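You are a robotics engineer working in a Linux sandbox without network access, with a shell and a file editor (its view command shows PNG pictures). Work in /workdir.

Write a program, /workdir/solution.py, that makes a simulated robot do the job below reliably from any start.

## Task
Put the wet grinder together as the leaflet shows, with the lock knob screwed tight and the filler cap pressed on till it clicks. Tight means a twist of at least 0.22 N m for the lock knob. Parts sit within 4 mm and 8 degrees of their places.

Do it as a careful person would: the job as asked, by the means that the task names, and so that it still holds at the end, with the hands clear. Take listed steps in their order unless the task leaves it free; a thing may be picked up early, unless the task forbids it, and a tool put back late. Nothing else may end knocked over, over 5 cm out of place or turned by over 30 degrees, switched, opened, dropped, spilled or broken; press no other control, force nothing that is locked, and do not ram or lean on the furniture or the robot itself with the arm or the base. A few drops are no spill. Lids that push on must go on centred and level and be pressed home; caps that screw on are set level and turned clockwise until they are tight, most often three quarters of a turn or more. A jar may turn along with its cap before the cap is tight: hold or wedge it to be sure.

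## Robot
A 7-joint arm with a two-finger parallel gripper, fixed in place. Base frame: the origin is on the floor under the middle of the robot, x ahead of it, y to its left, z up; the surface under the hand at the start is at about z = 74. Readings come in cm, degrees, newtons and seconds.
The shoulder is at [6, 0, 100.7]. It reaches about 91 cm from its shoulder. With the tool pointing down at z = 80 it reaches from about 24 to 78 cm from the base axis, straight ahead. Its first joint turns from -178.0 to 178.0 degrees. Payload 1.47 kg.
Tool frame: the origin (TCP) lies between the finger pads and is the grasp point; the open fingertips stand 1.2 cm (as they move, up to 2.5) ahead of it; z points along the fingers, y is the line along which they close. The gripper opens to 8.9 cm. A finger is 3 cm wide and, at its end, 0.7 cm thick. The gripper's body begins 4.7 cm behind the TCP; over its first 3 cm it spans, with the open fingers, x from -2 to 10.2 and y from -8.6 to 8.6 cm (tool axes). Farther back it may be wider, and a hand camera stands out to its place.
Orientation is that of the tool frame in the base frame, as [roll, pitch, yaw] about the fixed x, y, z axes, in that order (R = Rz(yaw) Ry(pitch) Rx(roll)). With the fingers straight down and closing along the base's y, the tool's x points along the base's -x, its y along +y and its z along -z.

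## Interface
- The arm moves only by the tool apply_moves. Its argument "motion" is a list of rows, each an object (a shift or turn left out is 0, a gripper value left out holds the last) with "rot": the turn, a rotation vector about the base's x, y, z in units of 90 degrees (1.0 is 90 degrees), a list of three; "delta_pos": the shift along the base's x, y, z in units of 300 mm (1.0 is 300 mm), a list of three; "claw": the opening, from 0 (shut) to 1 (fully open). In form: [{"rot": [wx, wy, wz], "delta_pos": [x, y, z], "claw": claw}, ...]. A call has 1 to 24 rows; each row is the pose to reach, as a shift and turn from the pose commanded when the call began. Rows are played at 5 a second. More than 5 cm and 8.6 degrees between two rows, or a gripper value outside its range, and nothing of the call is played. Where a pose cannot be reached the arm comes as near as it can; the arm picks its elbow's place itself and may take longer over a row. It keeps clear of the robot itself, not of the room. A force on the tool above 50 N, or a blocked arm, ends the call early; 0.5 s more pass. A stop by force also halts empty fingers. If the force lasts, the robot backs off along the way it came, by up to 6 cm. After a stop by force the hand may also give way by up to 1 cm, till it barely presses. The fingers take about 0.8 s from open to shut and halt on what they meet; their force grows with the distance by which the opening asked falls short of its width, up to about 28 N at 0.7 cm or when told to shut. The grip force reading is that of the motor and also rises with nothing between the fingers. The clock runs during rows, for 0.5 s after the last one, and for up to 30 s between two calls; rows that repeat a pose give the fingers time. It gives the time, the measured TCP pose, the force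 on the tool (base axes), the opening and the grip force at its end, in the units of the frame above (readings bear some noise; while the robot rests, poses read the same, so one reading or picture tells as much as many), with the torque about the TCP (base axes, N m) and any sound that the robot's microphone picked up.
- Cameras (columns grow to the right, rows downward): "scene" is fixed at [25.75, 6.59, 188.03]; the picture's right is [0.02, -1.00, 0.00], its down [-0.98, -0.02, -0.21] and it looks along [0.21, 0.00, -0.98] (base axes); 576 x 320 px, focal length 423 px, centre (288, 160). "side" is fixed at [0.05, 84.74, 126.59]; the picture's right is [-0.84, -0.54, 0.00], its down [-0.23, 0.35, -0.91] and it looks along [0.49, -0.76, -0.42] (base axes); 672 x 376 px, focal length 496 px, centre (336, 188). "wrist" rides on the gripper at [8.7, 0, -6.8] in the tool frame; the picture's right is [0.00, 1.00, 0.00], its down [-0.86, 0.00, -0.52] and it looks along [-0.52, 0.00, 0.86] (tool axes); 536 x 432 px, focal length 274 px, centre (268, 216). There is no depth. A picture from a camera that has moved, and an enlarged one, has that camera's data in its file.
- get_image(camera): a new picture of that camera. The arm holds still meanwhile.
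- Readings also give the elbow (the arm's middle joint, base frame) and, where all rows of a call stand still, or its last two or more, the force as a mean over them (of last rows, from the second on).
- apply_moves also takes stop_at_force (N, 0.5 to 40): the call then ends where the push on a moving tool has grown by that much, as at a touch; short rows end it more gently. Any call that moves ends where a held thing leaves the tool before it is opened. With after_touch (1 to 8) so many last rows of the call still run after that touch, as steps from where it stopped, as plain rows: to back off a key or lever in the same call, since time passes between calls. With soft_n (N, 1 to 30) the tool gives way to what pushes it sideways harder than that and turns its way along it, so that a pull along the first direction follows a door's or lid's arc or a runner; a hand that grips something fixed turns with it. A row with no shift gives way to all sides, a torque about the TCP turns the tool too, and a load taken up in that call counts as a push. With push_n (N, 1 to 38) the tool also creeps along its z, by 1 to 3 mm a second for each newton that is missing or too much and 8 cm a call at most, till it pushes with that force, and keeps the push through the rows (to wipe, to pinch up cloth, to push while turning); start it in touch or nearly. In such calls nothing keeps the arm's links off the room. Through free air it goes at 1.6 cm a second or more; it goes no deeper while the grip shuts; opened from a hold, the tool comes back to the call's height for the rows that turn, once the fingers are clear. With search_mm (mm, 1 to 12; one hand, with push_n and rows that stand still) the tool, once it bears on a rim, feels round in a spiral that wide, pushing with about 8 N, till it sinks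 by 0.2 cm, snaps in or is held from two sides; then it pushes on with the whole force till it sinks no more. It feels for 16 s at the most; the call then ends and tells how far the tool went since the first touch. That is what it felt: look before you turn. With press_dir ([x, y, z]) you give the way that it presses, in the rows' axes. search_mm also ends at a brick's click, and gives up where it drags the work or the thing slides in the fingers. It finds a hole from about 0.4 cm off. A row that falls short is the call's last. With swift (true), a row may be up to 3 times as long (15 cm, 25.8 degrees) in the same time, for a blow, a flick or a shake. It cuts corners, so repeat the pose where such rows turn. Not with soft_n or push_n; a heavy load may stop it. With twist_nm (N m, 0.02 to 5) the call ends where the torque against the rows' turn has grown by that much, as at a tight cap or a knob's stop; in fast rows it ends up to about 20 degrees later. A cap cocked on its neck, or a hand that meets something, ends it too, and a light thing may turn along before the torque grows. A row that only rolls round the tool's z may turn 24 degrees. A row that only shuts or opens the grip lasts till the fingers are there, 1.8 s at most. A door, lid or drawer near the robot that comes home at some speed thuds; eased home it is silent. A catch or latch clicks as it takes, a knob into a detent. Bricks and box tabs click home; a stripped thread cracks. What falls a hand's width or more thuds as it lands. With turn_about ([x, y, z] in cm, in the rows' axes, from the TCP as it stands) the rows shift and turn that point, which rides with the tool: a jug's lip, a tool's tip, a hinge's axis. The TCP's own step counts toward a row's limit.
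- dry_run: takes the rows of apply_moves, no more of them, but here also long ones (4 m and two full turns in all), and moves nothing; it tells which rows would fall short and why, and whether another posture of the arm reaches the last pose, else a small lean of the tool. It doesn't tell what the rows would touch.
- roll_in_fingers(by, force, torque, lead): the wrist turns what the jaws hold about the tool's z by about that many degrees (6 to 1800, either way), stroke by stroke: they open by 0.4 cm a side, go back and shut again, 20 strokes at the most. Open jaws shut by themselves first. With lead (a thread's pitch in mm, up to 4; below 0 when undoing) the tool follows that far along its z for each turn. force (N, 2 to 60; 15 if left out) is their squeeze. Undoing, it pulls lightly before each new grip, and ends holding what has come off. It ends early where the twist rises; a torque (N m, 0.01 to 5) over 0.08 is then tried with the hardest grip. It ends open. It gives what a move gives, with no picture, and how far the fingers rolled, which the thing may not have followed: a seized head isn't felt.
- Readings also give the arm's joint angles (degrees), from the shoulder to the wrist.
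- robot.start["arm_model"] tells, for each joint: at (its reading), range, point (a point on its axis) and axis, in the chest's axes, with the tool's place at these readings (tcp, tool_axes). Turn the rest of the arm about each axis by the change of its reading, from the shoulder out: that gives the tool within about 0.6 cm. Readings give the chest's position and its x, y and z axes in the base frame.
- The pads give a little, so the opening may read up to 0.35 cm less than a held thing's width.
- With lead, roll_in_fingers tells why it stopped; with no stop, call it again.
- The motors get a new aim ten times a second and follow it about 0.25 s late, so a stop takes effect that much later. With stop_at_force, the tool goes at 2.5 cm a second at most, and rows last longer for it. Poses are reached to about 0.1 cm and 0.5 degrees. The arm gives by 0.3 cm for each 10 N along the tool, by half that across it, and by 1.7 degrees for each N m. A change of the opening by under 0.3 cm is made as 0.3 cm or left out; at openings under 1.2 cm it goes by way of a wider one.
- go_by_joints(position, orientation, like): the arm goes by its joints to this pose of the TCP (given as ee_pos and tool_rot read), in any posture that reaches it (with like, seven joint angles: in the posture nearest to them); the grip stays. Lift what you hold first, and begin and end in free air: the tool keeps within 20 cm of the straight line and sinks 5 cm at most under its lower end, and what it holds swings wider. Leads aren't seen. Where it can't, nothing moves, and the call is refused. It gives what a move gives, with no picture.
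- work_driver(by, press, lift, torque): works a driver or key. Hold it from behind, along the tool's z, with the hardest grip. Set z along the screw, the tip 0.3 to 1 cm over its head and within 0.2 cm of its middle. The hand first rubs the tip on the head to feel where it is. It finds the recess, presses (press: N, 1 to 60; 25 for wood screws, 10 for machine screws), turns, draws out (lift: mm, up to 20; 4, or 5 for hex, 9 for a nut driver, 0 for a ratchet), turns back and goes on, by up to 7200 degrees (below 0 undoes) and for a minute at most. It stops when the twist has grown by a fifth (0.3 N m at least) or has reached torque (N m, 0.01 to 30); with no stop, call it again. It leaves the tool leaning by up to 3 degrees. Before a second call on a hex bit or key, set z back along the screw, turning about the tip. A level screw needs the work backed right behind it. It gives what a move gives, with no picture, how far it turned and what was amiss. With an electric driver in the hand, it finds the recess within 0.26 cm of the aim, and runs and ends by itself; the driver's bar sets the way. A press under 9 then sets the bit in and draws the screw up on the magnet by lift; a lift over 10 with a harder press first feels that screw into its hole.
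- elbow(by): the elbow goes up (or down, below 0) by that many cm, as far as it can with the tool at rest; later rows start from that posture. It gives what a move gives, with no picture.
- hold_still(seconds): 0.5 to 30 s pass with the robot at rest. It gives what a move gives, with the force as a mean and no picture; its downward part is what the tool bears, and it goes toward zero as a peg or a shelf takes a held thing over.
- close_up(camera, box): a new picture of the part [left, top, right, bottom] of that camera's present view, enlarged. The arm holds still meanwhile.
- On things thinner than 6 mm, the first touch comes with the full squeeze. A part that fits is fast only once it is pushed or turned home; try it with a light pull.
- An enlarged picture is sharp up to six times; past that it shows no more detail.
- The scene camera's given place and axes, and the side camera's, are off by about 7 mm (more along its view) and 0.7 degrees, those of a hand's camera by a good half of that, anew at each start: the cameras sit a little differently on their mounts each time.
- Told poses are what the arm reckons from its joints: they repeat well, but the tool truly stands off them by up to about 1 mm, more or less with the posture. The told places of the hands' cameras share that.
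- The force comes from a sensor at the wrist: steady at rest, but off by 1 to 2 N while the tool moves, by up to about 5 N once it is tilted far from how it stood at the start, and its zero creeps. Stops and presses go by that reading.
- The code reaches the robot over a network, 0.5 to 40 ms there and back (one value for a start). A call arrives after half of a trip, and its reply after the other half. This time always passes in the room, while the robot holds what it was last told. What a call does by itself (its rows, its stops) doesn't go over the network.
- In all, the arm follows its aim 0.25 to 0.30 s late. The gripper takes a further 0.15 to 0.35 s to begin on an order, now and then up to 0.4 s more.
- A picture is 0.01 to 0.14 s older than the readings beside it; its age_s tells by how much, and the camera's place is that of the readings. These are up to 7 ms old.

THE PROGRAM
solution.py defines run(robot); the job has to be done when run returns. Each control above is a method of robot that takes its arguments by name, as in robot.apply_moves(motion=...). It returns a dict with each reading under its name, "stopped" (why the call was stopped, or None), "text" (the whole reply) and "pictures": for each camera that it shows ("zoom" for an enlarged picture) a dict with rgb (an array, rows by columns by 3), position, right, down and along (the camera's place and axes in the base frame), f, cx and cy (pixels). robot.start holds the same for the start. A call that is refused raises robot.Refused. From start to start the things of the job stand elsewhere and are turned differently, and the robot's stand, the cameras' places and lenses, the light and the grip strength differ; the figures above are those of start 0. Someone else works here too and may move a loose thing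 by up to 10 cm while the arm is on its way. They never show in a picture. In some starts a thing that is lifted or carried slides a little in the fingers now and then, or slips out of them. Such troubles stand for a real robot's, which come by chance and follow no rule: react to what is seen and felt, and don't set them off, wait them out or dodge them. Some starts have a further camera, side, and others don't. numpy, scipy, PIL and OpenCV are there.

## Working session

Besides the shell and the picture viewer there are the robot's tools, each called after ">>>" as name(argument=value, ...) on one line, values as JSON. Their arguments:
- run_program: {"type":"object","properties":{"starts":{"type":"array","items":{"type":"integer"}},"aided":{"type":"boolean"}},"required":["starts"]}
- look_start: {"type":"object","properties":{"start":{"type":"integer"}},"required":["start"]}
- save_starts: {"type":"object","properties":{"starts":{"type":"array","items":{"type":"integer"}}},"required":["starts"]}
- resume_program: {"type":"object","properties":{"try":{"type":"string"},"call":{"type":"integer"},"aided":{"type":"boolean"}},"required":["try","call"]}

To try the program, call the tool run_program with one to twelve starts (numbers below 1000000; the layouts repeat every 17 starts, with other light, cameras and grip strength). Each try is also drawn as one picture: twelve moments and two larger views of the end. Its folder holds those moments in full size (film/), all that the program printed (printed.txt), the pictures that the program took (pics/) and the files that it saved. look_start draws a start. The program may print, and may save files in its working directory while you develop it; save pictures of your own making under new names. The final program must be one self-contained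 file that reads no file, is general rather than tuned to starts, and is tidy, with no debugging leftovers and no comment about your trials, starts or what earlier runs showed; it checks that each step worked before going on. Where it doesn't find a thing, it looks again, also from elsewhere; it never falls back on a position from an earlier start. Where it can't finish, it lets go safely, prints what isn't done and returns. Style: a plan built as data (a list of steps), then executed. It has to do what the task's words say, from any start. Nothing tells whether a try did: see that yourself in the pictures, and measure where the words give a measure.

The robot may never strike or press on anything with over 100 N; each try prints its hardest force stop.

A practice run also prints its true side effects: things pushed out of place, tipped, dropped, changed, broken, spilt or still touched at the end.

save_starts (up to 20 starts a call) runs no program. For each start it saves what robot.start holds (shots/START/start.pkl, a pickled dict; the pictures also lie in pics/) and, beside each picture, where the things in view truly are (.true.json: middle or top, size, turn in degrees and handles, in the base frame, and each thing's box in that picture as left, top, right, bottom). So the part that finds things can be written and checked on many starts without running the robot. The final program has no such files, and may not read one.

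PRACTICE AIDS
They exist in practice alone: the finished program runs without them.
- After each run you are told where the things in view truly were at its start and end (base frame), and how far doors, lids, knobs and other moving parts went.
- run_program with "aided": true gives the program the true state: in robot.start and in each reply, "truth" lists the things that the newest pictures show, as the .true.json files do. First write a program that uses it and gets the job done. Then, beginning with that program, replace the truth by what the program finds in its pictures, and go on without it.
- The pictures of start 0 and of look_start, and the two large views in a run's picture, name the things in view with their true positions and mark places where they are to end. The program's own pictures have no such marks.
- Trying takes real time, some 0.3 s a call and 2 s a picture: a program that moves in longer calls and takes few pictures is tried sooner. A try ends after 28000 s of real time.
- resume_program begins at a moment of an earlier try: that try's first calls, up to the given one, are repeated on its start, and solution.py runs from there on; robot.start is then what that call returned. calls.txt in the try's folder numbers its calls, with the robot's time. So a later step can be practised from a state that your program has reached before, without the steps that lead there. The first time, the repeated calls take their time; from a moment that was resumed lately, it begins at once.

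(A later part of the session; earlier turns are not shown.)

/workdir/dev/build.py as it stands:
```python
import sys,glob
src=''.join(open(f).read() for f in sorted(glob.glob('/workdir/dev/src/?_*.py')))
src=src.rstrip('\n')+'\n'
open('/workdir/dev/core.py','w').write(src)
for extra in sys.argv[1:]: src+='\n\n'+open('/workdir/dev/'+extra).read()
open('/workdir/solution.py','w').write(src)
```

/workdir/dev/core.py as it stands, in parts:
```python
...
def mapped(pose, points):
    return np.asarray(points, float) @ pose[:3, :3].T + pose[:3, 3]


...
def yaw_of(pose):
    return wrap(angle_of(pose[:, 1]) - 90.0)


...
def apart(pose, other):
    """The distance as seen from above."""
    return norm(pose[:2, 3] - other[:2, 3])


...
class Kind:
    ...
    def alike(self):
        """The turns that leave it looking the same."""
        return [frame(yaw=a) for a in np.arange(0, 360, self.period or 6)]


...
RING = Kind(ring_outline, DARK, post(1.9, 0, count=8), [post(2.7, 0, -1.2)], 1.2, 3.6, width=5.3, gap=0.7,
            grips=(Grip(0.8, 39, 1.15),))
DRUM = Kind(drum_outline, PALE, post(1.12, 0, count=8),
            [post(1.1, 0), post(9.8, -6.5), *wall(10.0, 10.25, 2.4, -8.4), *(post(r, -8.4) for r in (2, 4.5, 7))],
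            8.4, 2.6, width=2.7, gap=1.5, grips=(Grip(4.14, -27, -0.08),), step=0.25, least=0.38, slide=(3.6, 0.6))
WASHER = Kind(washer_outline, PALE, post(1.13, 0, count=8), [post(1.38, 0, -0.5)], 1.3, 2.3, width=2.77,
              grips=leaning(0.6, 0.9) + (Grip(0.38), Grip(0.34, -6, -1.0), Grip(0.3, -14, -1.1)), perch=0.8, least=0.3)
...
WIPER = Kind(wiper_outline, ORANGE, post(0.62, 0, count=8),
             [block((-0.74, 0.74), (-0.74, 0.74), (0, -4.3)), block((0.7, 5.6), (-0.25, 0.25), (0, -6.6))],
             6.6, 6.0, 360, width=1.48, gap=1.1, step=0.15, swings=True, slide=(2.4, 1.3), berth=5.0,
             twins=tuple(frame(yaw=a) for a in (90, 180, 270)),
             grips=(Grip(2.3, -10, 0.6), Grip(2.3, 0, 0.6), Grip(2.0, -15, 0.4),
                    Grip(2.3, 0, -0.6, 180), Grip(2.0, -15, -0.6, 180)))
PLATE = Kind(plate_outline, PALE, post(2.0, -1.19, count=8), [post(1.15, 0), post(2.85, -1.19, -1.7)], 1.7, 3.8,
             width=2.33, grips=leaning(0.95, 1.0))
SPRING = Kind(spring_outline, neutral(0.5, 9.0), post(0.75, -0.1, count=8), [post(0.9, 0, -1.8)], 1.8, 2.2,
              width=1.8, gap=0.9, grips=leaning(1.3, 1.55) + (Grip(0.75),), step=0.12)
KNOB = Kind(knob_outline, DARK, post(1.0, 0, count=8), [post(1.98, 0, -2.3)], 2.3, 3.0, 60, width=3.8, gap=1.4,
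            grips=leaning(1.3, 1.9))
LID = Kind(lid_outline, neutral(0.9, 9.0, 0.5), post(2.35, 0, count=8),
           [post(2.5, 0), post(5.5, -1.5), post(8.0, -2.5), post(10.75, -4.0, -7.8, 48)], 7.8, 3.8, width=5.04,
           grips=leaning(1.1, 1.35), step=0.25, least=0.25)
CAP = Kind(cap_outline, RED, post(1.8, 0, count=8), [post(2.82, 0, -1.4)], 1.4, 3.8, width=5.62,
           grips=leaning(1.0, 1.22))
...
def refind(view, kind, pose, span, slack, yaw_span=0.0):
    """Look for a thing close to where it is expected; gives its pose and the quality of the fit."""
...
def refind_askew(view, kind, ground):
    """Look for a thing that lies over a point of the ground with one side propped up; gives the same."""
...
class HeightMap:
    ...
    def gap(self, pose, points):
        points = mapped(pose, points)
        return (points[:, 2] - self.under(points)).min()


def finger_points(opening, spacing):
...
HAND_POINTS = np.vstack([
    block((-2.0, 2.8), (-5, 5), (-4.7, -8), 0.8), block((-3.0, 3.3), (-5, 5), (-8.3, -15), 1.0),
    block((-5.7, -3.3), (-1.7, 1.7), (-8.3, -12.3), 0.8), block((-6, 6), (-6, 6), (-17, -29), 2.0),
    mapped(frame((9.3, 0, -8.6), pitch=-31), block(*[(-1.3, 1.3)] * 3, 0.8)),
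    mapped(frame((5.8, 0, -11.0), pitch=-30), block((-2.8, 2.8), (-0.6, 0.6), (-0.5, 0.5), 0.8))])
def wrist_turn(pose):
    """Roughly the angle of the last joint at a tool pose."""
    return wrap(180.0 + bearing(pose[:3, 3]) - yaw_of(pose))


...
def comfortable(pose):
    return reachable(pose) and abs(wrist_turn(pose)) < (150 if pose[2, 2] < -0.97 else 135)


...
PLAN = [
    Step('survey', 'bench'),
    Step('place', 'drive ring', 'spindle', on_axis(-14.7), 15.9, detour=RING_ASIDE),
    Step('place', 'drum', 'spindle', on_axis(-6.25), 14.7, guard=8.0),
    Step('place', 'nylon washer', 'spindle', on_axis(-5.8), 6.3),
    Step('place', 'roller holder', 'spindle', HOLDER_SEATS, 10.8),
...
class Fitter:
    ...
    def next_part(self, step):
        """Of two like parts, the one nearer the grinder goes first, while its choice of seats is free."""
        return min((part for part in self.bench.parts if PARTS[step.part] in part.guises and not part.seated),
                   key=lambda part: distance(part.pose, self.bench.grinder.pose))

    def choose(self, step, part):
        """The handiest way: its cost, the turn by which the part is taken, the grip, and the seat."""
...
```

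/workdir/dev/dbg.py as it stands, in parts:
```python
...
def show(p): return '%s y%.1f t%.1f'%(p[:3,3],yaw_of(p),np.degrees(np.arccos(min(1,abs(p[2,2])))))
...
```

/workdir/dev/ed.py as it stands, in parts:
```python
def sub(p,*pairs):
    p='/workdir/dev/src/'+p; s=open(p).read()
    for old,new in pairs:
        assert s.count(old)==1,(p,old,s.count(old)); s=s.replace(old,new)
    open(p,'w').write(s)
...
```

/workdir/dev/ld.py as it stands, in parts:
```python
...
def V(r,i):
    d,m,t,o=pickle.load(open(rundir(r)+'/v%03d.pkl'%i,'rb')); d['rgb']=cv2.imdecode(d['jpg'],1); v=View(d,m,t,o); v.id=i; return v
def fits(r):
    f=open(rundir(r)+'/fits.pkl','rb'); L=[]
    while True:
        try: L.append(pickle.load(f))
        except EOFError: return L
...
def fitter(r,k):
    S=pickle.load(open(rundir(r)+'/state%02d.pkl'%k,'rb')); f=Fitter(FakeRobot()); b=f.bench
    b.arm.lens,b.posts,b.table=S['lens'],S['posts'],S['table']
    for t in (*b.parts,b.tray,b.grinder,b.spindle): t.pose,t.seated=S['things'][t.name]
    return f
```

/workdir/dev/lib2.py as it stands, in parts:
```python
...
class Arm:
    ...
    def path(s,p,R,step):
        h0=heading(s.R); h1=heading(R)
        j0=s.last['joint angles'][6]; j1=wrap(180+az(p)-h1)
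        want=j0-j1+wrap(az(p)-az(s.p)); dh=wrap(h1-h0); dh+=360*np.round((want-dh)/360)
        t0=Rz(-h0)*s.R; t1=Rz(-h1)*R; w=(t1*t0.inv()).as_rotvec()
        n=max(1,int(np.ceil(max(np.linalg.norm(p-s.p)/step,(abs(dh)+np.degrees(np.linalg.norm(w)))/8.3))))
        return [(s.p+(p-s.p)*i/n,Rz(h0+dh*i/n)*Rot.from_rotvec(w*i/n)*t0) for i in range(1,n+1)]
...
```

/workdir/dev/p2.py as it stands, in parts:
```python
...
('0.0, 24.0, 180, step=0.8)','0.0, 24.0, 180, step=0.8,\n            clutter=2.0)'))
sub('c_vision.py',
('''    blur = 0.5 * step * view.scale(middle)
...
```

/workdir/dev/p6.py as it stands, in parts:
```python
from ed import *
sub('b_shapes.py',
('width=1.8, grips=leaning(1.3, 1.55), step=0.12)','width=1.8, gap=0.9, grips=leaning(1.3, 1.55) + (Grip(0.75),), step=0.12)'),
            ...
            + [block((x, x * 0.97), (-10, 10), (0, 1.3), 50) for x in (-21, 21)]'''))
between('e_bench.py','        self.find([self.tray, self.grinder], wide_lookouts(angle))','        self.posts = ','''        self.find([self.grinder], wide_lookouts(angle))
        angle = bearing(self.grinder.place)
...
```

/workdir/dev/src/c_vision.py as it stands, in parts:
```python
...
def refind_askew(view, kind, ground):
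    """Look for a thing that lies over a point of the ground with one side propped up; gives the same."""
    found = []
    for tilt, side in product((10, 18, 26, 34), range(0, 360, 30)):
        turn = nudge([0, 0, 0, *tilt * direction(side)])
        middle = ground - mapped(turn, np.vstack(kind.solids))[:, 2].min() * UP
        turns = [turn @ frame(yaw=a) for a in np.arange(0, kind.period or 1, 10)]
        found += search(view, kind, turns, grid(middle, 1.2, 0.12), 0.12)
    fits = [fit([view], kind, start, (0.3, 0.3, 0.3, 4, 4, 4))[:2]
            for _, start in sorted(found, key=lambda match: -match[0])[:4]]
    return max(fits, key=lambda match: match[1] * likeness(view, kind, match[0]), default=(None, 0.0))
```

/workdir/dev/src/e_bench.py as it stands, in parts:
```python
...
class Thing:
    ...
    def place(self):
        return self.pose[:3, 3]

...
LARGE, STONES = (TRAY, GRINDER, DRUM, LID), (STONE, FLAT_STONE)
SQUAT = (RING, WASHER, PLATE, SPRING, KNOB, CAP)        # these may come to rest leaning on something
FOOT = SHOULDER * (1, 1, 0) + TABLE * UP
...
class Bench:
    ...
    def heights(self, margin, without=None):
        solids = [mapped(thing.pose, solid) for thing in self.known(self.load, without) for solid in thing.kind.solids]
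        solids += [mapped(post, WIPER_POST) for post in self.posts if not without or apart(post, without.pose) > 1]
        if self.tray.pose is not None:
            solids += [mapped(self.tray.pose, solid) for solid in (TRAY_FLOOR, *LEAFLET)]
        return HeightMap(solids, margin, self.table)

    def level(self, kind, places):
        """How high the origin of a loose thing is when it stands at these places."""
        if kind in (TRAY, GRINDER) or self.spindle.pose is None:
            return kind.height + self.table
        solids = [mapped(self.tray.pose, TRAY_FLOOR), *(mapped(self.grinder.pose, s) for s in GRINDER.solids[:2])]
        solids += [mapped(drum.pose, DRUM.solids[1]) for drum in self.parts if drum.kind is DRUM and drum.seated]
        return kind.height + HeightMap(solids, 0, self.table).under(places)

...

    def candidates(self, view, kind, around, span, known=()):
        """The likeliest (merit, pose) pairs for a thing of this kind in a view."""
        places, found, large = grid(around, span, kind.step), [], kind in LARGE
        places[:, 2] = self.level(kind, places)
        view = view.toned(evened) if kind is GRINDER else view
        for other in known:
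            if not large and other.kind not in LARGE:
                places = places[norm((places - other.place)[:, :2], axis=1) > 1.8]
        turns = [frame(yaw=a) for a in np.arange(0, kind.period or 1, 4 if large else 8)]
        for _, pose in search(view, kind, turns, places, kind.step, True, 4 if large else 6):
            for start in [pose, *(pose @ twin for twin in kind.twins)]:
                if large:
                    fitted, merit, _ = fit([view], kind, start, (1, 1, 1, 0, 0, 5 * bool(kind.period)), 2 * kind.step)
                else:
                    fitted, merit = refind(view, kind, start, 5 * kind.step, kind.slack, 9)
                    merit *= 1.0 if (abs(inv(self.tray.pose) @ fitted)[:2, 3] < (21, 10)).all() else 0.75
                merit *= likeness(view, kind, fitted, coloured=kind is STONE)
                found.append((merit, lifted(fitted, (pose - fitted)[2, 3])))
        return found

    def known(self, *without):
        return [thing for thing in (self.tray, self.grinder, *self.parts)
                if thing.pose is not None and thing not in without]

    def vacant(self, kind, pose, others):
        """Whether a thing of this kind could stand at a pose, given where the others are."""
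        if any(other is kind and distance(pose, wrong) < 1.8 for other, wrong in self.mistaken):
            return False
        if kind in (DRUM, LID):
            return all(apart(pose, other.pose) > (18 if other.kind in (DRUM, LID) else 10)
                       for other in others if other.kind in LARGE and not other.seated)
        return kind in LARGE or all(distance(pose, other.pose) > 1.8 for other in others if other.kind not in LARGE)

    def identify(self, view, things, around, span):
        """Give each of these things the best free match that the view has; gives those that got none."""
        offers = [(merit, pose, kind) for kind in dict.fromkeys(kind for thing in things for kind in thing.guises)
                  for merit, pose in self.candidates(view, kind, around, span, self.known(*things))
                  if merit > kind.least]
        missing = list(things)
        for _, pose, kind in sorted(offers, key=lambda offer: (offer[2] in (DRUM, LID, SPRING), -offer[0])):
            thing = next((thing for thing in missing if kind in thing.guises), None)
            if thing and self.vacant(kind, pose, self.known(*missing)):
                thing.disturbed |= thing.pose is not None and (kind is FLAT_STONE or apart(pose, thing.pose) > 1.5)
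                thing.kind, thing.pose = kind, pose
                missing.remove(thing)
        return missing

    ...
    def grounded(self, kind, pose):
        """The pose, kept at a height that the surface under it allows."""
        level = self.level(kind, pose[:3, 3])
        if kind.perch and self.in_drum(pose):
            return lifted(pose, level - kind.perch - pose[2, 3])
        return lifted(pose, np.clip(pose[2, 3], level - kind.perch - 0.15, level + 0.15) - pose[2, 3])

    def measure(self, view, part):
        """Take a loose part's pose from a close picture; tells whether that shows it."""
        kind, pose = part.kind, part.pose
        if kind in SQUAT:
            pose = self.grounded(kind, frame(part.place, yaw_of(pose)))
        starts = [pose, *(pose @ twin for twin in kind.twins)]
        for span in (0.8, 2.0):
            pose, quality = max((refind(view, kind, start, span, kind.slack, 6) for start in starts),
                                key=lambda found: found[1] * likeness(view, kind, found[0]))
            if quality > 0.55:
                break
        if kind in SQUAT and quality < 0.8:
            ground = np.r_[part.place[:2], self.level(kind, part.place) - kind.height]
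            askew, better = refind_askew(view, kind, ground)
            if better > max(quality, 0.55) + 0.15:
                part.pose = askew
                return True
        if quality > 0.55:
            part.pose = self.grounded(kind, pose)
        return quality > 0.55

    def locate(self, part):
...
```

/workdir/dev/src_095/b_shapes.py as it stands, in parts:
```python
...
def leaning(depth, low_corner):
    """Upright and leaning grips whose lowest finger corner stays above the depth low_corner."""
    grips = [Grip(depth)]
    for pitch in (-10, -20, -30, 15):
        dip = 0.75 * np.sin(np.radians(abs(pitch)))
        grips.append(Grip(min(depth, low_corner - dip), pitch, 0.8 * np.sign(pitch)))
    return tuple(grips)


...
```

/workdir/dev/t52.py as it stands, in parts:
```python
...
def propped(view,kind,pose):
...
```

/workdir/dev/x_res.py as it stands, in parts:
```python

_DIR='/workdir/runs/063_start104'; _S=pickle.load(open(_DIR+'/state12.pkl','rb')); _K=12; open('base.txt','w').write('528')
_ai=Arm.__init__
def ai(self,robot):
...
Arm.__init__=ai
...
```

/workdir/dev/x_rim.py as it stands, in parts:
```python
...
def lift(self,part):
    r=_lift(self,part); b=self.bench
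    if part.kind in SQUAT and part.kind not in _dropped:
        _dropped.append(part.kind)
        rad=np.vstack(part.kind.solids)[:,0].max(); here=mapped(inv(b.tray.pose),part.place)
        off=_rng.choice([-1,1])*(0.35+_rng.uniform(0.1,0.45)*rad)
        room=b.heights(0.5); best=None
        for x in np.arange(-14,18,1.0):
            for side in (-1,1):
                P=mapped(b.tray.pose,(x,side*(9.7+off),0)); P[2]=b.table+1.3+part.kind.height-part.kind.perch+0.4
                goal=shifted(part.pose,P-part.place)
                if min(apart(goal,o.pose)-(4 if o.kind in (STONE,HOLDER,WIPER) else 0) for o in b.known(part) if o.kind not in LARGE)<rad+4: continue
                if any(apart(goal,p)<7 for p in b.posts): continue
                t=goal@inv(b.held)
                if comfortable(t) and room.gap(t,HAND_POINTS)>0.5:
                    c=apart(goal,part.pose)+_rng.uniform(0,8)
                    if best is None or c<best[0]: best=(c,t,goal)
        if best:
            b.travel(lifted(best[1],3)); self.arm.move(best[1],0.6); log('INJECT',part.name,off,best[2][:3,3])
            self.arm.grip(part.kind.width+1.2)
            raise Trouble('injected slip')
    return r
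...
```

```bash
cd /workdir/dev; python - <<'E'
from ed import *
sub('e_bench.py',
("SQUAT = (RING, WASHER, PLATE, SPRING, KNOB, CAP)        # these may come to rest leaning on something","SQUAT = (RING, WASHER, PLATE, KNOB, CAP)        # these may come to rest leaning on something"),
("if better > max(quality, 0.55) + 0.15:","if better > max(quality + 0.15, 0.8):"),
("""            return False
        if kind in (DRUM, LID):
""","""            return False
        if kind is not WIPER and any(apart(pose, post) < 1.5 for post in self.posts):
            return False
        if kind in (DRUM, LID):
"""))
E
python build.py dbg.py x_rim.py; cat > t55.py <<'E'
from ld import *
f=fitter('99:191',9); b=f.bench; part=f.things['pressure plate']
part.pose=[x for x in fits('99:191') if x[0]=='PLATE' and x[1]==[103]][-1][3][0]; print(show(part.pose),part.pose[:3,2],mapped(inv(b.tray.pose),part.place),mapped(inv(b.grinder.pose),part.place))
kind=PLATE; tight=b.heights(0.15,part); fingers=np.vstack([finger_points(kind.width+m,0.35) for m in (0.5,kind.gap)])
for g in kind.grips:
    for t in kind.alike():
        tool=part.pose@t@kind.tool(g)
        if abs(tool[2,1])<0.3 and round(yaw_of(t))%12==0: print(g.pitch,'yaw %4.0f'%yaw_of(tool),'wt %4.0f'%wrist_turn(tool),'roll %.2f'%tool[2,1],comfortable(tool),'f %.2f h %.2f'%(tight.gap(tool,fingers),tight.gap(tool,HAND_POINTS)))
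E
python t55.py
```

```text
[53.86 33.89 76.72] y-1.3 t22.4 [-0.27  0.27  0.92] [ 2.93 11.08  2.72] [ 12.29 -14.15   2.72]
0.0 yaw   -1 wt -143 roll -0.27 False f -10.28 h -10.07
0.0 yaw   87 wt  129 roll -0.29 True f -5.73 h -6.97
0.0 yaw   99 wt  117 roll -0.24 True f -5.64 h -6.78
0.0 yaw  111 wt  105 roll -0.17 True f -4.62 h -8.62
0.0 yaw  122 wt   94 roll -0.10 True f -3.56 h -9.21
0.0 yaw  133 wt   83 roll -0.02 True f -2.13 h -7.97
0.0 yaw  144 wt   72 roll 0.06 True f -3.49 h -8.43
0.0 yaw  155 wt   60 roll 0.14 True f -8.29 h -9.41
0.0 yaw  167 wt   49 roll 0.21 True f -9.37 h -9.23
0.0 yaw  179 wt   37 roll 0.27 True f -10.28 h -9.24
0.0 yaw  -93 wt  -51 roll 0.29 True f -5.73 h -8.20
0.0 yaw  -81 wt  -63 roll 0.24 True f -5.64 h -7.80
0.0 yaw  -69 wt  -75 roll 0.17 True f -4.62 h -8.72
0.0 yaw  -58 wt  -86 roll 0.10 True f -3.56 h -9.32
0.0 yaw  -47 wt  -97 roll 0.02 True f -2.13 h -8.97
0.0 yaw  -36 wt -108 roll -0.06 True f -3.49 h -12.66
0.0 yaw  -25 wt -120 roll -0.14 True f -8.29 h -11.62
0.0 yaw  -13 wt -131 roll -0.21 True f -9.37 h -8.45
-10 yaw   -1 wt -143 roll -0.27 False f -9.99 h -7.93
-10 yaw   87 wt  129 roll -0.29 True f -5.65 h -8.11
-10 yaw   99 wt  117 roll -0.24 True f -4.71 h -7.91
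-10 yaw  111 wt  105 roll -0.17 True f -4.02 h -9.47
-10 yaw  122 wt   94 roll -0.10 True f -3.02 h -10.03
-10 yaw  133 wt   83 roll -0.02 True f -0.77 h -9.68
-10 yaw  144 wt   71 roll 0.06 True f -2.94 h -10.90
-10 yaw  155 wt   60 roll 0.14 True f -8.78 h -10.82
-10 yaw  167 wt   49 roll 0.21 True f -9.45 h -10.84
-10 yaw  179 wt   37 roll 0.27 True f -10.29 h -10.74
-10 yaw  -93 wt  -51 roll 0.29 True f -6.33 h -7.30
-10 yaw  -81 wt  -63 roll 0.24 True f -6.32 h -7.10
-10 yaw  -69 wt  -74 roll 0.17 True f -5.70 h -7.71
-10 yaw  -58 wt  -86 roll 0.10 True f -4.77 h -7.39
-10 yaw  -47 wt  -97 roll 0.02 True f -2.66 h -8.83
-10 yaw  -36 wt -108 roll -0.06 True f -4.99 h -10.66
-10 yaw  -25 wt -119 roll -0.14 True f -7.91 h -10.65
-10 yaw  -13 wt -131 roll -0.21 True f -9.04 h -9.20
-20 yaw   -1 wt -143 roll -0.27 False f -8.93 h -7.57
-20 yaw   87 wt  129 roll -0.29 True f -5.74 h -9.21
-20 yaw   99 wt  117 roll -0.24 True f -5.14 h -8.81
-20 yaw  111 wt  105 roll -0.17 True f -13.33 h -10.83
-20 yaw  122 wt   94 roll -0.10 True f -3.86 h -11.88
-20 yaw  133 wt   83 roll -0.02 True f -3.15 h -11.53
-20 yaw  144 wt   72 roll 0.06 True f -8.60 h -12.64
-20 yaw  155 wt   61 roll 0.14 True f -9.87 h -12.67
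-20 yaw  167 wt   49 roll 0.21 True f -10.41 h -12.21
-20 yaw  179 wt   37 roll 0.27 True f -10.60 h -11.25
-20 yaw  -93 wt  -51 roll 0.29 True f -5.86 h -6.67
-20 yaw  -81 wt  -63 roll 0.24 True f -5.81 h -6.12
-20 yaw  -69 wt  -75 roll 0.17 True f -5.74 h -4.06
-20 yaw  -58 wt  -86 roll 0.10 True f -2.03 h -4.15
-20 yaw  -47 wt  -97 roll 0.02 True f 0.74 h -4.10
-20 yaw  -36 wt -108 roll -0.06 True f -3.19 h -8.44
-20 yaw  -25 wt -120 roll -0.14 True f -5.69 h -8.47
-20 yaw  -13 wt -131 roll -0.21 True f -7.84 h -8.40
-30 yaw   -1 wt -143 roll -0.27 False f -8.34 h -6.85
-30 yaw   87 wt  129 roll -0.29 True f -5.86 h -10.24
-30 yaw   99 wt  117 roll -0.24 True f -5.54 h -9.86
-30 yaw  111 wt  106 roll -0.17 True f -14.08 h -11.05
-30 yaw  122 wt   95 roll -0.10 True f -13.70 h -13.48
-30 yaw  133 wt   83 roll -0.02 True f -8.90 h -14.22
-30 yaw  144 wt   72 roll 0.06 True f -9.84 h -14.53
-30 yaw  155 wt   61 roll 0.14 True f -10.64 h -14.58
-30 yaw  167 wt   49 roll 0.21 True f -10.86 h -12.58
-30 yaw  179 wt   38 roll 0.27 True f -11.21 h -12.99
-30 yaw  -93 wt  -52 roll 0.29 True f -5.42 h -6.26
-30 yaw  -81 wt  -64 roll 0.24 True f -5.38 h -2.17
-30 yaw  -69 wt  -75 roll 0.17 True f -5.23 h -2.27
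-30 yaw  -58 wt  -86 roll 0.10 True f 0.88 h -2.24
-30 yaw  -47 wt  -98 roll 0.02 True f 0.72 h -2.23
-30 yaw  -36 wt -109 roll -0.06 True f 0.84 h -2.29
-30 yaw  -25 wt -120 roll -0.14 True f -5.18 h -5.19
-30 yaw  -13 wt -131 roll -0.21 True f -5.34 h -6.33
15 yaw   -1 wt -143 roll -0.27 False f -10.43 h -13.08
15 yaw   87 wt  129 roll -0.29 True f -6.08 h -6.79
15 yaw   99 wt  117 roll -0.24 True f -6.07 h -6.52
15 yaw  111 wt  105 roll -0.17 True f -5.71 h -5.26
15 yaw  122 wt   94 roll -0.10 True f -3.87 h -3.15
15 yaw  133 wt   83 roll -0.02 True f 0.75 h -3.15
15 yaw  144 wt   72 roll 0.06 True f -4.71 h -3.25
15 yaw  155 wt   61 roll 0.14 True f -5.95 h -6.93
15 yaw  167 wt   49 roll 0.21 True f -8.42 h -7.25
15 yaw  179 wt   37 roll 0.27 True f -9.43 h -7.51
15 yaw  -93 wt  -51 roll 0.29 True f -5.69 h -9.91
15 yaw  -81 wt  -63 roll 0.24 True f -5.06 h -10.45
15 yaw  -69 wt  -75 roll 0.17 True f -4.39 h -10.84
15 yaw  -58 wt  -86 roll 0.10 True f -3.45 h -11.83
15 yaw  -47 wt  -97 roll 0.02 True f -2.67 h -11.48
15 yaw  -36 wt -108 roll -0.06 True f -7.95 h -15.45
15 yaw  -25 wt -120 roll -0.14 True f -9.33 h -13.03
15 yaw  -13 wt -131 roll -0.21 True f -9.93 h -12.92
```

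```bash
cd /workdir/dev; python - <<'E'
from ed import *
sub('b_shapes.py',("for pitch in (-10, -20, -30, 15):","for pitch in (-10, -20, -30, -42, 15, 30):"))
E
python build.py dbg.py; cat >> t55.py <<'E'
print('----'); print(f.choose(PLAN[10],part)[::2])
E
python t55.py | awk '/----/{p=1} p || ($1==-42 || $1==30) && $NF>-1'; grep -n "INJECT pressure" -A8 ../runs/099_start191/log.txt | cut -c1-150; grep -n "^STEP 9" ../runs/099_start191/log.txt
```

```text
-42 yaw   -1 wt -143 roll -0.27 False f -4.92 h -0.55
-42 yaw  -93 wt  -52 roll 0.29 True f -4.93 h -0.59
-42 yaw  -81 wt  -64 roll 0.24 True f -4.74 h -0.45
-42 yaw  -69 wt  -76 roll 0.17 True f -4.65 h -0.48
-42 yaw  -58 wt  -87 roll 0.10 True f 0.85 h -0.41
-42 yaw  -47 wt  -98 roll 0.02 True f 0.74 h -0.43
-42 yaw  -36 wt -109 roll -0.06 True f 0.81 h -0.50
-42 yaw  -25 wt -120 roll -0.14 True f -4.59 h -0.57
-42 yaw  -13 wt -132 roll -0.21 True f -4.84 h -0.60
30 yaw   99 wt  116 roll -0.24 True f -5.38 h 0.47
30 yaw  111 wt  105 roll -0.17 True f -5.23 h 1.34
30 yaw  122 wt   94 roll -0.10 True f 0.88 h 5.44
30 yaw  133 wt   82 roll -0.02 True f 0.72 h 6.03
----
(np.float64(8.554265019812547), Grip(depth=np.float64(0.625), pitch=30, offset=np.float64(0.8), heading=0.0, roll=0.0))
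804:INJECT pressure plate 0.6370192132541344 [54.44 33.43 77.4 ]
805-   646.5 apply 2  [54.59, 33.14, 78.97] [-179.8, 0.8, 23.8] F [2.1, -2.8, 1.3] M [0.02, 0.1, 0.03] w 3.48 0.1 J [ 3 -2 11] mean force: [1.53, -1.3
806-! transfer injected slip lk 0.84
807-> recover calls 286 views 97
808-> release pressure plate calls 286 views 97
809-   647.4 apply 2  [54.59, 33.14, 78.97] [-179.8, 0.8, 23.8] F [2.3, -2.7, 1.5] M [0.01, 0.12, 0.03] w 3.48 0.0 J [ 3 -2 11] mean force: [2.21, -2.
810-   649.2 apply 7 {'stop_at_force': 8} [54.57, 33.3, 80.77] [-179.6, 1.0, 23.9] F [2.5, -1.1, 1.5] M [0.05, 0.16, -0.07] w 3.51 0.0 J [ 3 -1 11] st
811-! release the fingers caught on something lk 0.84
812-! recover the fingers caught on something lk 0.84
748:STEP 9 place pressure plate robot calls 353
```

```bash
cd /workdir/dev; python - <<'E'
from ed import *
sub('b_shapes.py',("for pitch in (-10, -20, -30, -42, 15, 30):","for pitch in (-10, -20, -30, 15, 30):"))
E
python build.py dbg.py; cat > t56.py <<'E'
from ld import *
import collections
runs=[d for d in sorted(glob.glob('/workdir/runs/07[0-6]_*')) if os.path.exists(d+'/state15.pkl')][-17:]
C=collections.Counter()
for d in runs:
    r='%d:%s'%(int(d.split('/')[-1][:3]),d.split('start')[-1])
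    for k in (2,9,10,11,13,14):
        f=fitter(r,k); st=PLAN[k+1]; c,t,g,s=f.choose(st,f.next_part(st)); C[st.part,g.pitch,round(c)]+=1
for k in sorted(C): print(k,C[k])
E
time python t56.py
```

```text
('filler cap', -20, 4) 1
('filler cap', -10, 2) 2
('filler cap', 0.0, 1) 7
('lid', -30, 6) 1
('lid', -20, 4) 4
('lid', -10, 2) 3
('lid', 0.0, 0) 2
('lock knob', -10, 2) 1
('lock knob', 0.0, 0) 4
('lock knob', 0.0, 1) 5
('nylon washer', 0.0, 0) 4
('nylon washer', 0.0, 1) 1
('nylon washer', 0.0, 2) 5
('pressure plate', 0.0, 0) 10
('spring', 0.0, 0) 10
real	0m15.057s
user	0m14.898s
sys	0m0.188s
```

```bash
cd /workdir/dev; sed -i "s#07\[0-6\]_\*#0[67][0-9]_*#; s#\[-17:\]#[-60:]#" t56.py; python t56.py; STOP=9 python resume.py 99:191 9; grep -n " 64[6-9]\.\| 65[0-9]\." ../runs/099_start191/calls.txt
```

```text
('filler cap', -20, 4) 2
('filler cap', -20, 6) 1
('filler cap', -10, 2) 3
('filler cap', 0.0, 1) 10
('filler cap', 0.0, 2) 2
('lid', -30, 6) 4
('lid', -20, 4) 8
('lid', -10, 2) 4
('lid', 0.0, 0) 2
('lock knob', -10, 2) 3
('lock knob', 0.0, 0) 5
('lock knob', 0.0, 1) 10
('nylon washer', 0.0, 0) 9
('nylon washer', 0.0, 1) 1
('nylon washer', 0.0, 2) 8
('pressure plate', 0.0, 0) 18
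('spring', 0.0, 0) 18
runs/099_start191 353 420
383:383 646.5 s apply_moves
384:384 647.4 s apply_moves
385:385 649.2 s apply_moves
386:386 654.2 s apply_moves
387:387 657.9 s apply_moves
```

>>> resume_program(try="runs/099_start191", call=387)

```text
start 191: the program ran to its end; ended at 1121 s after 140 calls; force stops 0; side effects: none; picture: runs/100_start191/film.png
truly, at the start (base frame, cm): wet grinder middle [39.0, 39.6, 85.6], turned -48.0 degrees; drive ring middle [62.1, 34.4, 75.0], turned -44.0 degrees; grinder drum middle [16.6, 53.5, 79.4], turned -46.0 degrees; nylon washer middle [70.4, 26.4, 75.4], turned -44.0 degrees; roller holder middle [56.9, 26.9, 77.3], turned -44.0 degrees; roller stone middle [45.7, 16.9, 78.2], turned -44.0 degrees; batter wiper middle [50.8, 21.6, 77.7], turned -134.0 degrees; roller stone middle [52.4, 10.4, 78.2], turned -44.0 degrees; batter wiper middle [56.6, 16.1, 77.7], turned -134.0 degrees; pressure plate middle [63.9, 20.8, 75.2], turned -44.0 degrees; steel spring middle [66.3, 29.6, 75.3], turned -44.0 degrees; drum lid middle [35.9, 72.4, 77.9], turned -49.0 degrees; lock knob middle [67.7, 39.4, 75.5], turned -44.0 degrees; filler cap middle [74.3, 32.6, 75.1], turned -44.0 degrees
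truly, at the end (base frame, cm): wet grinder middle [39.0, 39.6, 85.6], turned -48.0 degrees; drive ring middle [35.3, 36.4, 82.1], turned -19.0 degrees; grinder drum middle [35.3, 36.3, 88.1], turned -70.0 degrees; roller holder middle [35.3, 36.4, 89.4], turned -46.0 degrees; roller stone middle [38.9, 32.7, 88.3], turned -46.0 degrees; batter wiper middle [39.6, 40.5, 88.1], turned -46.0 degrees; roller stone middle [31.8, 40.0, 88.3], turned 135.0 degrees; batter wiper middle [31.0, 32.2, 88.1], turned 134.0 degrees; pressure plate middle [35.3, 36.4, 93.2], turned 62.0 degrees; steel spring middle [66.3, 29.6, 75.3], turned -44.0 degrees; drum lid middle [35.9, 72.4, 77.9], turned -49.0 degrees; lock knob middle [67.7, 39.4, 75.5], turned -44.0 degrees; filler cap middle [74.3, 32.6, 75.1], turned -44.0 degrees
place pressure plate: not found: pressure plate
place pressure plate: not found: pressure plate
place pressure plate: not found: pressure plate
Giving up: stop.  Not done: place spring, place lock knob, tighten lock knob, place lid, place filler cap, press filler cap
```

```bash
cd /workdir/dev; grep -E "^>|^!|fit PLATE.*q(0\.[5-9]|1)" ../runs/100_start191/log.txt | cut -c1-150 | head -70
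```

```text
> locate pressure plate calls 0 views 0
> find calls 1 views 1
   fit PLATE [2] [31.16 36.27 86.26] y0.0 t0.0 d [0.14 0.07 0.02] q0.64
   fit PLATE [2] [53.65 34.05 75.66] y0.0 t0.0 d [ 0.02 -0.06 -0.04] q0.69
   fit PLATE [3] [53.74 34.06 75.71] y-0.0 t0.0 d [ 0.08 -0.11  0.01] q0.55
   fit PLATE [9] [54.03 33.85 75.75] y-0.0 t0.0 d [0.01 0.   0.05] q0.54
! find not found: pressure plate lk 0.12
! locate not found: pressure plate lk 0.12
> recover calls 13 views 13
> locate pressure plate calls 15 views 13
> find calls 16 views 14
   fit PLATE [15] [53.66 34.06 75.68] y0.0 t0.0 d [ 0.11 -0.04 -0.02] q0.65
   fit PLATE [16] [53.77 34.03 75.75] y-0.0 t0.0 d [ 0.11 -0.14  0.05] q0.51
   fit PLATE [22] [54.04 33.82 75.69] y0.0 t0.0 d [ 0.02  0.06 -0.01] q0.58
   fit PLATE [26] [53.76 33.57 75.71] y0.0 t0.0 d [0.06 0.02 0.01] q0.55
! find not found: pressure plate lk 0.16
! locate not found: pressure plate lk 0.16
> recover calls 30 views 26
> locate pressure plate calls 32 views 26
> find calls 33 views 27
   fit PLATE [28] [53.69 34.01 75.72] y-0.0 t0.0 d [ 0.05 -0.06  0.02] q0.59
   fit PLATE [29] [53.74 34.07 75.69] y0.0 t0.0 d [ 0.05 -0.02 -0.01] q0.51
   fit PLATE [35] [54.03 33.84 75.69] y0.0 t0.0 d [ 0.01 -0.   -0.  ] q0.54
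   fit PLATE [39] [53.72 33.59 75.73] y-0.0 t0.0 d [0.04 0.05 0.03] q0.52
! find not found: pressure plate lk 0.09
! locate not found: pressure plate lk 0.09
> recover calls 47 views 39
> locate pressure plate calls 49 views 39
> find calls 50 views 40
   fit PLATE [41] [53.67 34.06 75.72] y-0.0 t0.0 d [ 0.12 -0.04  0.02] q0.63
   fit PLATE [42] [53.77 34.03 75.77] y-0.0 t0.0 d [ 0.07 -0.06  0.07] q0.50
   fit PLATE [48] [54.05 33.87 75.68] y0.0 t0.0 d [ 0.01 -0.05 -0.02] q0.56
   fit PLATE [50] [54.36 33.43 75.9 ] y0.0 t0.0 d [-0.03  0.07  0.21] q0.54
   fit PLATE [50] [53.85 33.86 76.73] y-3.5 t22.6 d [ 0.03 -0.01 -0.04] q1.00
   fit PLATE [50] [53.84 33.86 76.75] y-3.9 t22.9 d [ 0.03 -0.   -0.24] q1.00
   fit PLATE [50] [53.85 33.86 76.71] y-1.3 t22.4 d [-0.08 -0.01  0.22] q1.00
   fit PLATE [50] [53.85 33.86 76.73] y-0.9 t22.6 d [-0.09 -0.   -0.04] q1.00
> transfer pressure plate pressure plate calls 59 views 50
> choose pressure plate pressure plate calls 59 views 50
> pick pressure plate calls 59 views 50
   fit PLATE [51] [53.88 33.87 76.71] y127.6 t22.4 d [0.03 0.01 0.  ] q0.91
   fit PLATE [50, 51] [53.86 33.87 76.7 ] y127.6 t22.4 d [ 0.01  0.   -0.01] q0.87
   fit PLATE [52] [53.85 33.86 76.68] y127.8 t22.5 d [ 0.01  0.01 -0.01] q0.88
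> lift pressure plate calls 69 views 52
> sight spindle calls 70 views 52
> check_hold calls 74 views 53
   fit PLATE [54] [ 35.22  36.34 101.39] y-126.5 t0.1 d [ 0.01  0.01 -0.  ] q0.91
   fit PLATE [54] [ 35.21  36.33 101.39] y-126.5 t0.2 d [-0.    0.   -0.01] q0.91
   fit PLATE [54] [ 35.21  36.33 101.39] y-126.5 t0.2 d [-0.    0.   -0.01] q0.91
> lower pressure plate calls 77 views 54
> release pressure plate calls 79 views 54
> sits pressure plate calls 82 views 54
   fit PLATE [55] [35.28 36.44 94.1 ] y-126.5 t0.2 d [-0.    0.02  0.  ] q0.90
```

```bash
cd /workdir/dev; python - <<'E'
from ed import *
sub('e_bench.py',
("""    def candidates(self, view, kind, around, span, known=()):
        \"\"\"The likeliest (merit, pose) pairs for a thing of this kind in a view.\"\"\"
""","""    def propped(self, view, kind, place, quality):
        \"\"\"The pose and quality of a thing that leans at a place, if that fits clearly better than a level one.\"\"\"
        if kind in SQUAT and 0.25 < quality < 0.8:
            pose, better = refind_askew(view, kind, np.r_[place[:2], self.level(kind, place) - kind.height])
            if better > max(quality + 0.15, 0.8):
                return pose, better
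        return None

    def candidates(self, view, kind, around, span, known=(), astray=False):
        \"\"\"The likeliest (merit, pose) pairs for a thing of this kind in a view.\"\"\"
"""),
("""                    fitted, merit = refind(view, kind, start, 5 * kind.step, kind.slack, 9)
""","""                    fitted, merit = refind(view, kind, start, 5 * kind.step, kind.slack, 9)
                    if astray and (askew := self.propped(view, kind, fitted[:3, 3], merit)):
                        pose, (fitted, merit) = askew[0], askew
"""),
("""                  for merit, pose in self.candidates(view, kind, around, span, self.known(*things))
""","""                  for merit, pose in self.candidates(view, kind, around, span, self.known(*things), astray)
"""),
("""        offers = [(merit, pose, kind) for kind""","""        astray = all(thing.pose is not None for thing in things)
        offers = [(merit, pose, kind) for kind"""),
("""        if kind in SQUAT and quality < 0.8:
            ground = np.r_[part.place[:2], self.level(kind, part.place) - kind.height]
            askew, better = refind_askew(view, kind, ground)
            if better > max(quality + 0.15, 0.8):
                part.pose = askew
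                return True
        if quality > 0.55:
            part.pose = self.grounded(kind, pose)
        return quality > 0.55
""","""        if askew := self.propped(view, kind, part.place, quality):
            part.pose, quality = askew
        elif quality > 0.55:
            part.pose = self.grounded(kind, pose)
        return quality > 0.55
"""))
E
python build.py dbg.py; cat > t57.py <<'E'
from ld import *
import time
f=fitter('99:191',9); b=f.bench
for i in list(range(1,14))+[49]:
    v=V('100:191',i); c=v.camera; u=(v.size/2-v.middle)/v.focal; ray=c[:3,:3]@np.r_[u,1]; p=c[:3,3]+ray*(75-c[2,3])/ray[2]
    out=[]
    for n in ('PLATE','RING','WASHER','KNOB','CAP'):
        kind=getattr(core,n); known=[t for t in b.known() if t.kind is not kind and t.kind is not PLATE]
        t=time.time(); a=b.candidates(v,kind,p,25,known,True); t=time.time()-t
        out+=['%s %.2f %s t%.0f (%.0fs)'%(n,m,q[:2,3].round(),np.degrees(np.arccos(q[2,2])),t) for m,q in a if m>0.15]
    print(i,' | '.join(out),flush=True)
E
python t57.py
```

```text
1 WASHER 0.73 [44. 10.] t43 (4s)
2 PLATE 0.32 [54. 34.] t22 (5s) | WASHER 0.19 [70. 26.] t0 (4s) | KNOB 0.35 [68. 39.] t0 (16s) | KNOB 0.19 [55. 34.] t0 (16s) | CAP 0.60 [74. 33.] t0 (1s)
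3 PLATE 0.35 [54. 34.] t21 (4s) | KNOB 0.30 [68. 40.] t0 (11s) | CAP 0.58 [74. 33.] t0 (3s)
4 
5 KNOB 0.42 [68. 39.] t0 (7s) | KNOB 0.41 [68. 39.] t4 (7s) | CAP 0.46 [74. 33.] t0 (0s)
6 
7 KNOB 0.44 [68. 39.] t0 (5s) | CAP 0.50 [74. 33.] t0 (1s)
8 CAP 0.52 [74. 33.] t0 (1s)
9 PLATE 0.48 [54. 34.] t24 (4s) | KNOB 0.28 [68. 39.] t0 (5s) | CAP 0.16 [73. 33.] t0 (3s)
10 
11 
12 KNOB 0.39 [68. 39.] t0 (10s) | CAP 0.45 [74. 33.] t0 (1s)
13 PLATE 0.39 [54. 34.] t22 (5s) | WASHER 0.16 [54. 33.] t0 (5s) | KNOB 0.23 [68. 39.] t0 (11s) | CAP 0.54 [74. 33.] t0 (4s)
49 PLATE 0.53 [54. 34.] t23 (4s) | PLATE 0.54 [54. 34.] t23 (4s) | WASHER 0.26 [54. 34.] t0 (5s) | KNOB 0.25 [68. 39.] t0 (5s)
```

```bash
cd /workdir/dev; python - <<'E'
from ed import *
sub('e_bench.py',
("""                    if astray and (askew := self.propped(view, kind, fitted[:3, 3], merit)):
                        pose, (fitted, merit) = askew[0], askew
""","""                    if astray:
                        fitted, merit = self.propped(view, kind, fitted[:3, 3], merit) or (fitted, merit)
"""))
sub('c_vision.py',("np.arange(0, kind.period or 1, 10)]","np.arange(0, kind.period or 1, 15)]"))
E
sed -i 's/if part.kind in SQUAT and/if part.kind in _RIM and/' x_rim.py; echo "_RIM=SQUAT" >> x_rim.py; sed -i 's/            self.arm.grip(part.kind.width+1.2)/            self.arm.grip(part.kind.width+0.8); b.load=None; self.arm.creep(lifted(self.arm.aim,4),0.5)/' x_rim.py; sed -i 's/room.gap(t,HAND_POINTS)>0.5/room.gap(t,HAND_POINTS)>0.5 and room.gap(t,finger_points(part.kind.width+1,0.4))>0/' x_rim.py; python build.py dbg.py x_rim.py
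```

```text
(no output)
```

>>> run_program(starts=[188,189,190,194])

```text
start 188: the program ran to its end; ended at 2153 s after 658 calls; force stops 0; side effects: none; picture: runs/101_start188/film.png
truly, at the start (base frame, cm): wet grinder middle [45.0, 17.9, 85.6], turned -85.0 degrees; drive ring middle [55.1, -4.4, 75.0], turned -88.0 degrees; grinder drum middle [34.5, 42.5, 79.4], turned -90.0 degrees; nylon washer middle [55.5, -15.9, 75.4], turned -88.0 degrees; roller holder middle [46.2, -6.2, 77.3], turned -88.0 degrees; roller stone middle [31.1, -5.5, 78.2], turned -88.0 degrees; batter wiper middle [38.1, -5.7, 77.7], turned -178.0 degrees; roller stone middle [31.4, -14.8, 78.2], turned -88.0 degrees; batter wiper middle [38.4, -13.7, 77.7], turned -178.0 degrees; pressure plate middle [47.0, -15.4, 75.2], turned -88.0 degrees; steel spring middle [54.8, -10.7, 75.3], turned -88.0 degrees; drum lid middle [59.9, 45.4, 77.9], turned -85.0 degrees; lock knob middle [62.6, -4.6, 75.5], turned -88.0 degrees; filler cap middle [62.6, -14.1, 75.1], turned -88.0 degrees; teal tray middle [46.3, -10.2, 76.7], turned -88.0 degrees
truly, at the end (base frame, cm): wet grinder middle [45.0, 17.9, 85.6], turned -85.0 degrees; grinder drum middle [40.1, 17.5, 88.1], turned -116.0 degrees; roller holder middle [40.1, 17.5, 89.4], turned -83.0 degrees; roller stone middle [40.7, 12.5, 88.3], turned -83.0 degrees; batter wiper middle [46.0, 18.3, 88.1], turned -83.0 degrees; roller stone middle [39.4, 22.6, 88.3], turned 98.0 degrees; batter wiper middle [34.1, 16.8, 88.1], turned 97.0 degrees; pressure plate middle [40.1, 17.5, 93.2], turned -32.0 degrees; steel spring middle [40.1, 17.5, 95.0], turned -57.0 degrees; drum lid middle [59.9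, 45.4, 77.9], turned -85.0 degrees; lock knob middle [62.3, -1.2, 75.9], turned -114.0 degrees; filler cap middle [62.6, -14.1, 75.1], turned -88.0 degrees; teal tray middle [46.3, -10.2, 76.7], turned -88.0 degrees
place drive ring: injected slip
place nylon washer: injected slip
place pressure plate: injected slip
place spring: the fingers did not close on it
place lock knob: injected slip
place lock knob: not found: lock knob
place lock knob: not found: lock knob
place lock knob: not found: lock knob
place lock knob: not found: lock knob
place lock knob: not found: lock knob
place lock knob: not found: lock knob
place lock knob: not found: lock knob
Giving up: could not place the lock knob.  Not done: place lock knob, tighten lock knob, place lid, place filler cap, press filler cap

start 189: the program ran to its end; ended at 2256 s after 695 calls; force stops 0; side effects: none; picture: runs/101_start189/film.png
truly, at the start (base frame, cm): wet grinder middle [36.6, -33.9, 85.6], turned -137.0 degrees; drive ring middle [31.8, -58.0, 75.0], turned -135.0 degrees; grinder drum middle [50.9, -12.0, 79.4], turned -135.0 degrees; nylon washer middle [23.7, -66.1, 75.4], turned -135.0 degrees; roller holder middle [24.4, -52.7, 77.3], turned -135.0 degrees; roller stone middle [14.6, -41.3, 78.2], turned -135.0 degrees; batter wiper middle [19.3, -46.5, 77.7], turned 135.0 degrees; roller stone middle [8.0, -47.9, 78.2], turned -135.0 degrees; batter wiper middle [13.6, -52.1, 77.7], turned 135.0 degrees; pressure plate middle [18.2, -59.5, 75.2], turned -135.0 degrees; steel spring middle [27.0, -62.1, 75.3], turned -135.0 degrees; drum lid middle [71.0, -28.5, 77.9], turned -138.0 degrees; lock knob middle [36.8, -63.6, 75.5], turned -135.0 degrees;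 filler cap middle [29.8, -70.2, 75.1], turned -135.0 degrees; teal tray middle [21.6, -55.5, 76.7], turned -135.0 degrees
truly, at the end (base frame, cm): wet grinder middle [36.6, -33.9, 85.6], turned -137.0 degrees; grinder drum middle [33.3, -30.3, 88.1], turned -176.0 degrees; roller holder middle [33.3, -30.3, 89.4], turned -135.0 degrees; roller stone middle [36.8, -26.7, 88.3], turned 47.0 degrees; batter wiper middle [37.4, -34.6, 88.1], turned -135.0 degrees; roller stone middle [29.7, -33.9, 88.3], turned -134.0 degrees; batter wiper middle [29.0, -26.1, 88.1], turned 45.0 degrees; pressure plate middle [33.3, -30.3, 93.2], turned -109.0 degrees; steel spring middle [33.3, -30.3, 95.0], turned -113.0 degrees; drum lid middle [71.0, -28.5, 77.9], turned -138.0 degrees; lock knob middle [41.6, -59.3, 75.5], turned -163.0 degrees; filler cap middle [29.8, -70.1, 75.1], turned -135.0 degrees
place drive ring: injected slip
place drum: it is not where it was
place nylon washer: injected slip
place pressure plate: injected slip
place lock knob: injected slip
place lock knob: not found: lock knob
place lock knob: not found: lock knob
place lock knob: not found: lock knob
place lock knob: not found: lock knob
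place lock knob: not found: lock knob
place lock knob: not found: lock knob
place lock knob: not found: lock knob
Giving up: could not place the lock knob.  Not done: place lock knob, tighten lock knob, place lid, place filler cap, press filler cap

start 190: the program ran to its end; ended at 2589 s after 727 calls; force stops 0; side effects: none; picture: runs/101_start190/film.png
truly, at the start (base frame, cm): wet grinder middle [25.7, 48.7, 85.6], turned -46.0 degrees; drive ring middle [47.4, 42.4, 75.0], turned -45.0 degrees; grinder drum middle [2.5, 61.4, 79.4], turned -41.0 degrees; nylon washer middle [55.5, 34.3, 75.4], turned -45.0 degrees; roller holder middle [42.1, 35.0, 77.3], turned -45.0 degrees; roller stone middle [30.7, 25.2, 78.2], turned -45.0 degrees; batter wiper middle [35.9, 29.9, 77.7], turned -135.0 degrees; roller stone middle [37.2, 18.6, 78.2], turned -45.0 degrees; batter wiper middle [41.5, 24.2, 77.7], turned -135.0 degrees; pressure plate middle [48.9, 28.8, 75.2], turned -45.0 degrees; steel spring middle [51.5, 37.6, 75.3], turned -45.0 degrees; drum lid middle [18.7, 80.3, 77.9], turned -42.0 degrees; lock knob middle [53.0, 47.4, 75.5], turned -45.0 degrees; filler cap middle [59.5, 40.4, 75.1], turned -45.0 degrees; teal tray middle [44.9, 32.2, 76.7], turned -45.0 degrees
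truly, at the end (base frame, cm): wet grinder middle [25.7, 48.7, 85.6], turned -46.0 degrees; drive ring middle [22.1, 45.4, 82.1], turned 45.0 degrees; grinder drum middle [22.2, 45.3, 88.1], turned -76.0 degrees; roller holder middle [22.1, 45.3, 89.4], turned -44.0 degrees; roller stone middle [25.9, 41.9, 88.3], turned -43.0 degrees; batter wiper middle [26.3, 49.6, 88.1], turned -44.0 degrees; roller stone middle [18.5, 48.9, 88.3], turned 137.0 degrees; batter wiper middle [18.0, 40.9, 88.1], turned 136.0 degrees; pressure plate middle [22.1, 45.3, 93.2], turned 0.0 degrees; steel spring middle [22.1, 45.3, 95.0], turned -19.0 degrees; drum lid middle [18.7, 80.3, 77.9], turned -42.0 degrees; lock knob middle [64.6, 36.0, 75.6], turned -20.0 degrees; filler cap middle [57.2, 42.3, 75.1], turned -45.0 degrees
place drive ring: injected slip
place nylon washer: injected slip
place nylon washer: the arm was stopped: stopped in row 6: the arm was blocked; the commanded pose is now the measured one
place pressure plate: injected slip
place lock knob: injected slip
place lock knob: not found: lock knob
place lock knob: not found: lock knob
place lock knob: not found: lock knob
place lock knob: not found: lock knob
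place lock knob: not found: lock knob
place lock knob: not found: lock knob
place lock knob: not found: lock knob
Giving up: could not place the lock knob.  Not done: place lock knob, tighten lock knob, place lid, place filler cap, press filler cap

start 194: the program ran to its end; ended at 408 s after 198 calls; force stops 0; side effects: none; picture: runs/101_start194/film.png
truly, at the start (base frame, cm): wet grinder middle [52.1, 11.5, 85.6], turned -87.0 degrees; drive ring middle [64.0, -9.8, 75.0], turned -91.0 degrees; grinder drum middle [45.3, 40.8, 79.4], turned -89.0 degrees; nylon washer middle [63.8, -21.3, 75.4], turned -91.0 degrees; roller holder middle [54.9, -11.1, 77.3], turned -91.0 degrees; roller stone middle [40.0, -9.7, 78.2], turned -91.0 degrees; batter wiper middle [47.0, -10.2, 77.7], turned 179.0 degrees; roller stone middle [39.8, -19.0, 78.2], turned -91.0 degrees; batter wiper middle [46.8, -18.2, 77.7], turned 179.0 degrees; pressure plate middle [55.3, -20.3, 75.2], turned -91.0 degrees; steel spring middle [63.4, -16.1, 75.3], turned -91.0 degrees; drum lid middle [70.3, 41.2, 77.9], turned -76.0 degrees; lock knob middle [71.5, -10.4, 75.5], turned -91.0 degrees; filler cap middle [71.0, -19.9, 75.1], turned -91.0 degrees
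truly, at the end (base frame, cm): wet grinder middle [52.1, 11.5, 85.6], turned -87.0 degrees; drive ring middle [47.2, 11.2, 82.1], turned -92.0 degrees; grinder drum middle [47.2, 11.2, 88.1], turned -130.0 degrees; nylon washer middle [68.3, -23.2, 74.6], turned 91.0 degrees; roller holder middle [54.9, -11.1, 77.3], turned -91.0 degrees; roller stone middle [40.0, -9.7, 78.2], turned -91.0 degrees; batter wiper middle [47.0, -10.2, 77.7], turned 179.0 degrees; roller stone middle [39.8, -19.0, 78.2], turned -91.0 degrees; batter wiper middle [46.8, -18.2, 77.7], turned 179.0 degrees; pressure plate middle [55.3, -20.3, 75.2], turned -91.0 degrees; steel spring middle [63.4, -16.1, 75.3], turned -91.0 degrees; drum lid middle [70.3, 41.2, 77.9], turned -76.0 degrees; lock knob middle [71.5, -10.4, 75.5], turned -91.0 degrees; filler cap middle [71.0, -19.9, 75.1], turned -91.0 degrees
place drive ring: injected slip
place nylon washer: injected slip
place nylon washer: it slipped out of the fingers
place nylon washer: there is no room to grip it
place nylon washer: there is no room to grip it
place nylon washer: there is no room to grip it
place nylon washer: there is no room to grip it
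place nylon washer: there is no room to grip it
place nylon washer: there is no room to grip it
Giving up: could not place the nylon washer.  Not done: place nylon washer, place roller holder, align roller holder, place first stone, place second stone, place first wiper, place second wiper, place pressure plate, place spring, place lock knob, tighten lock knob, place lid, place filler cap, press filler cap
```

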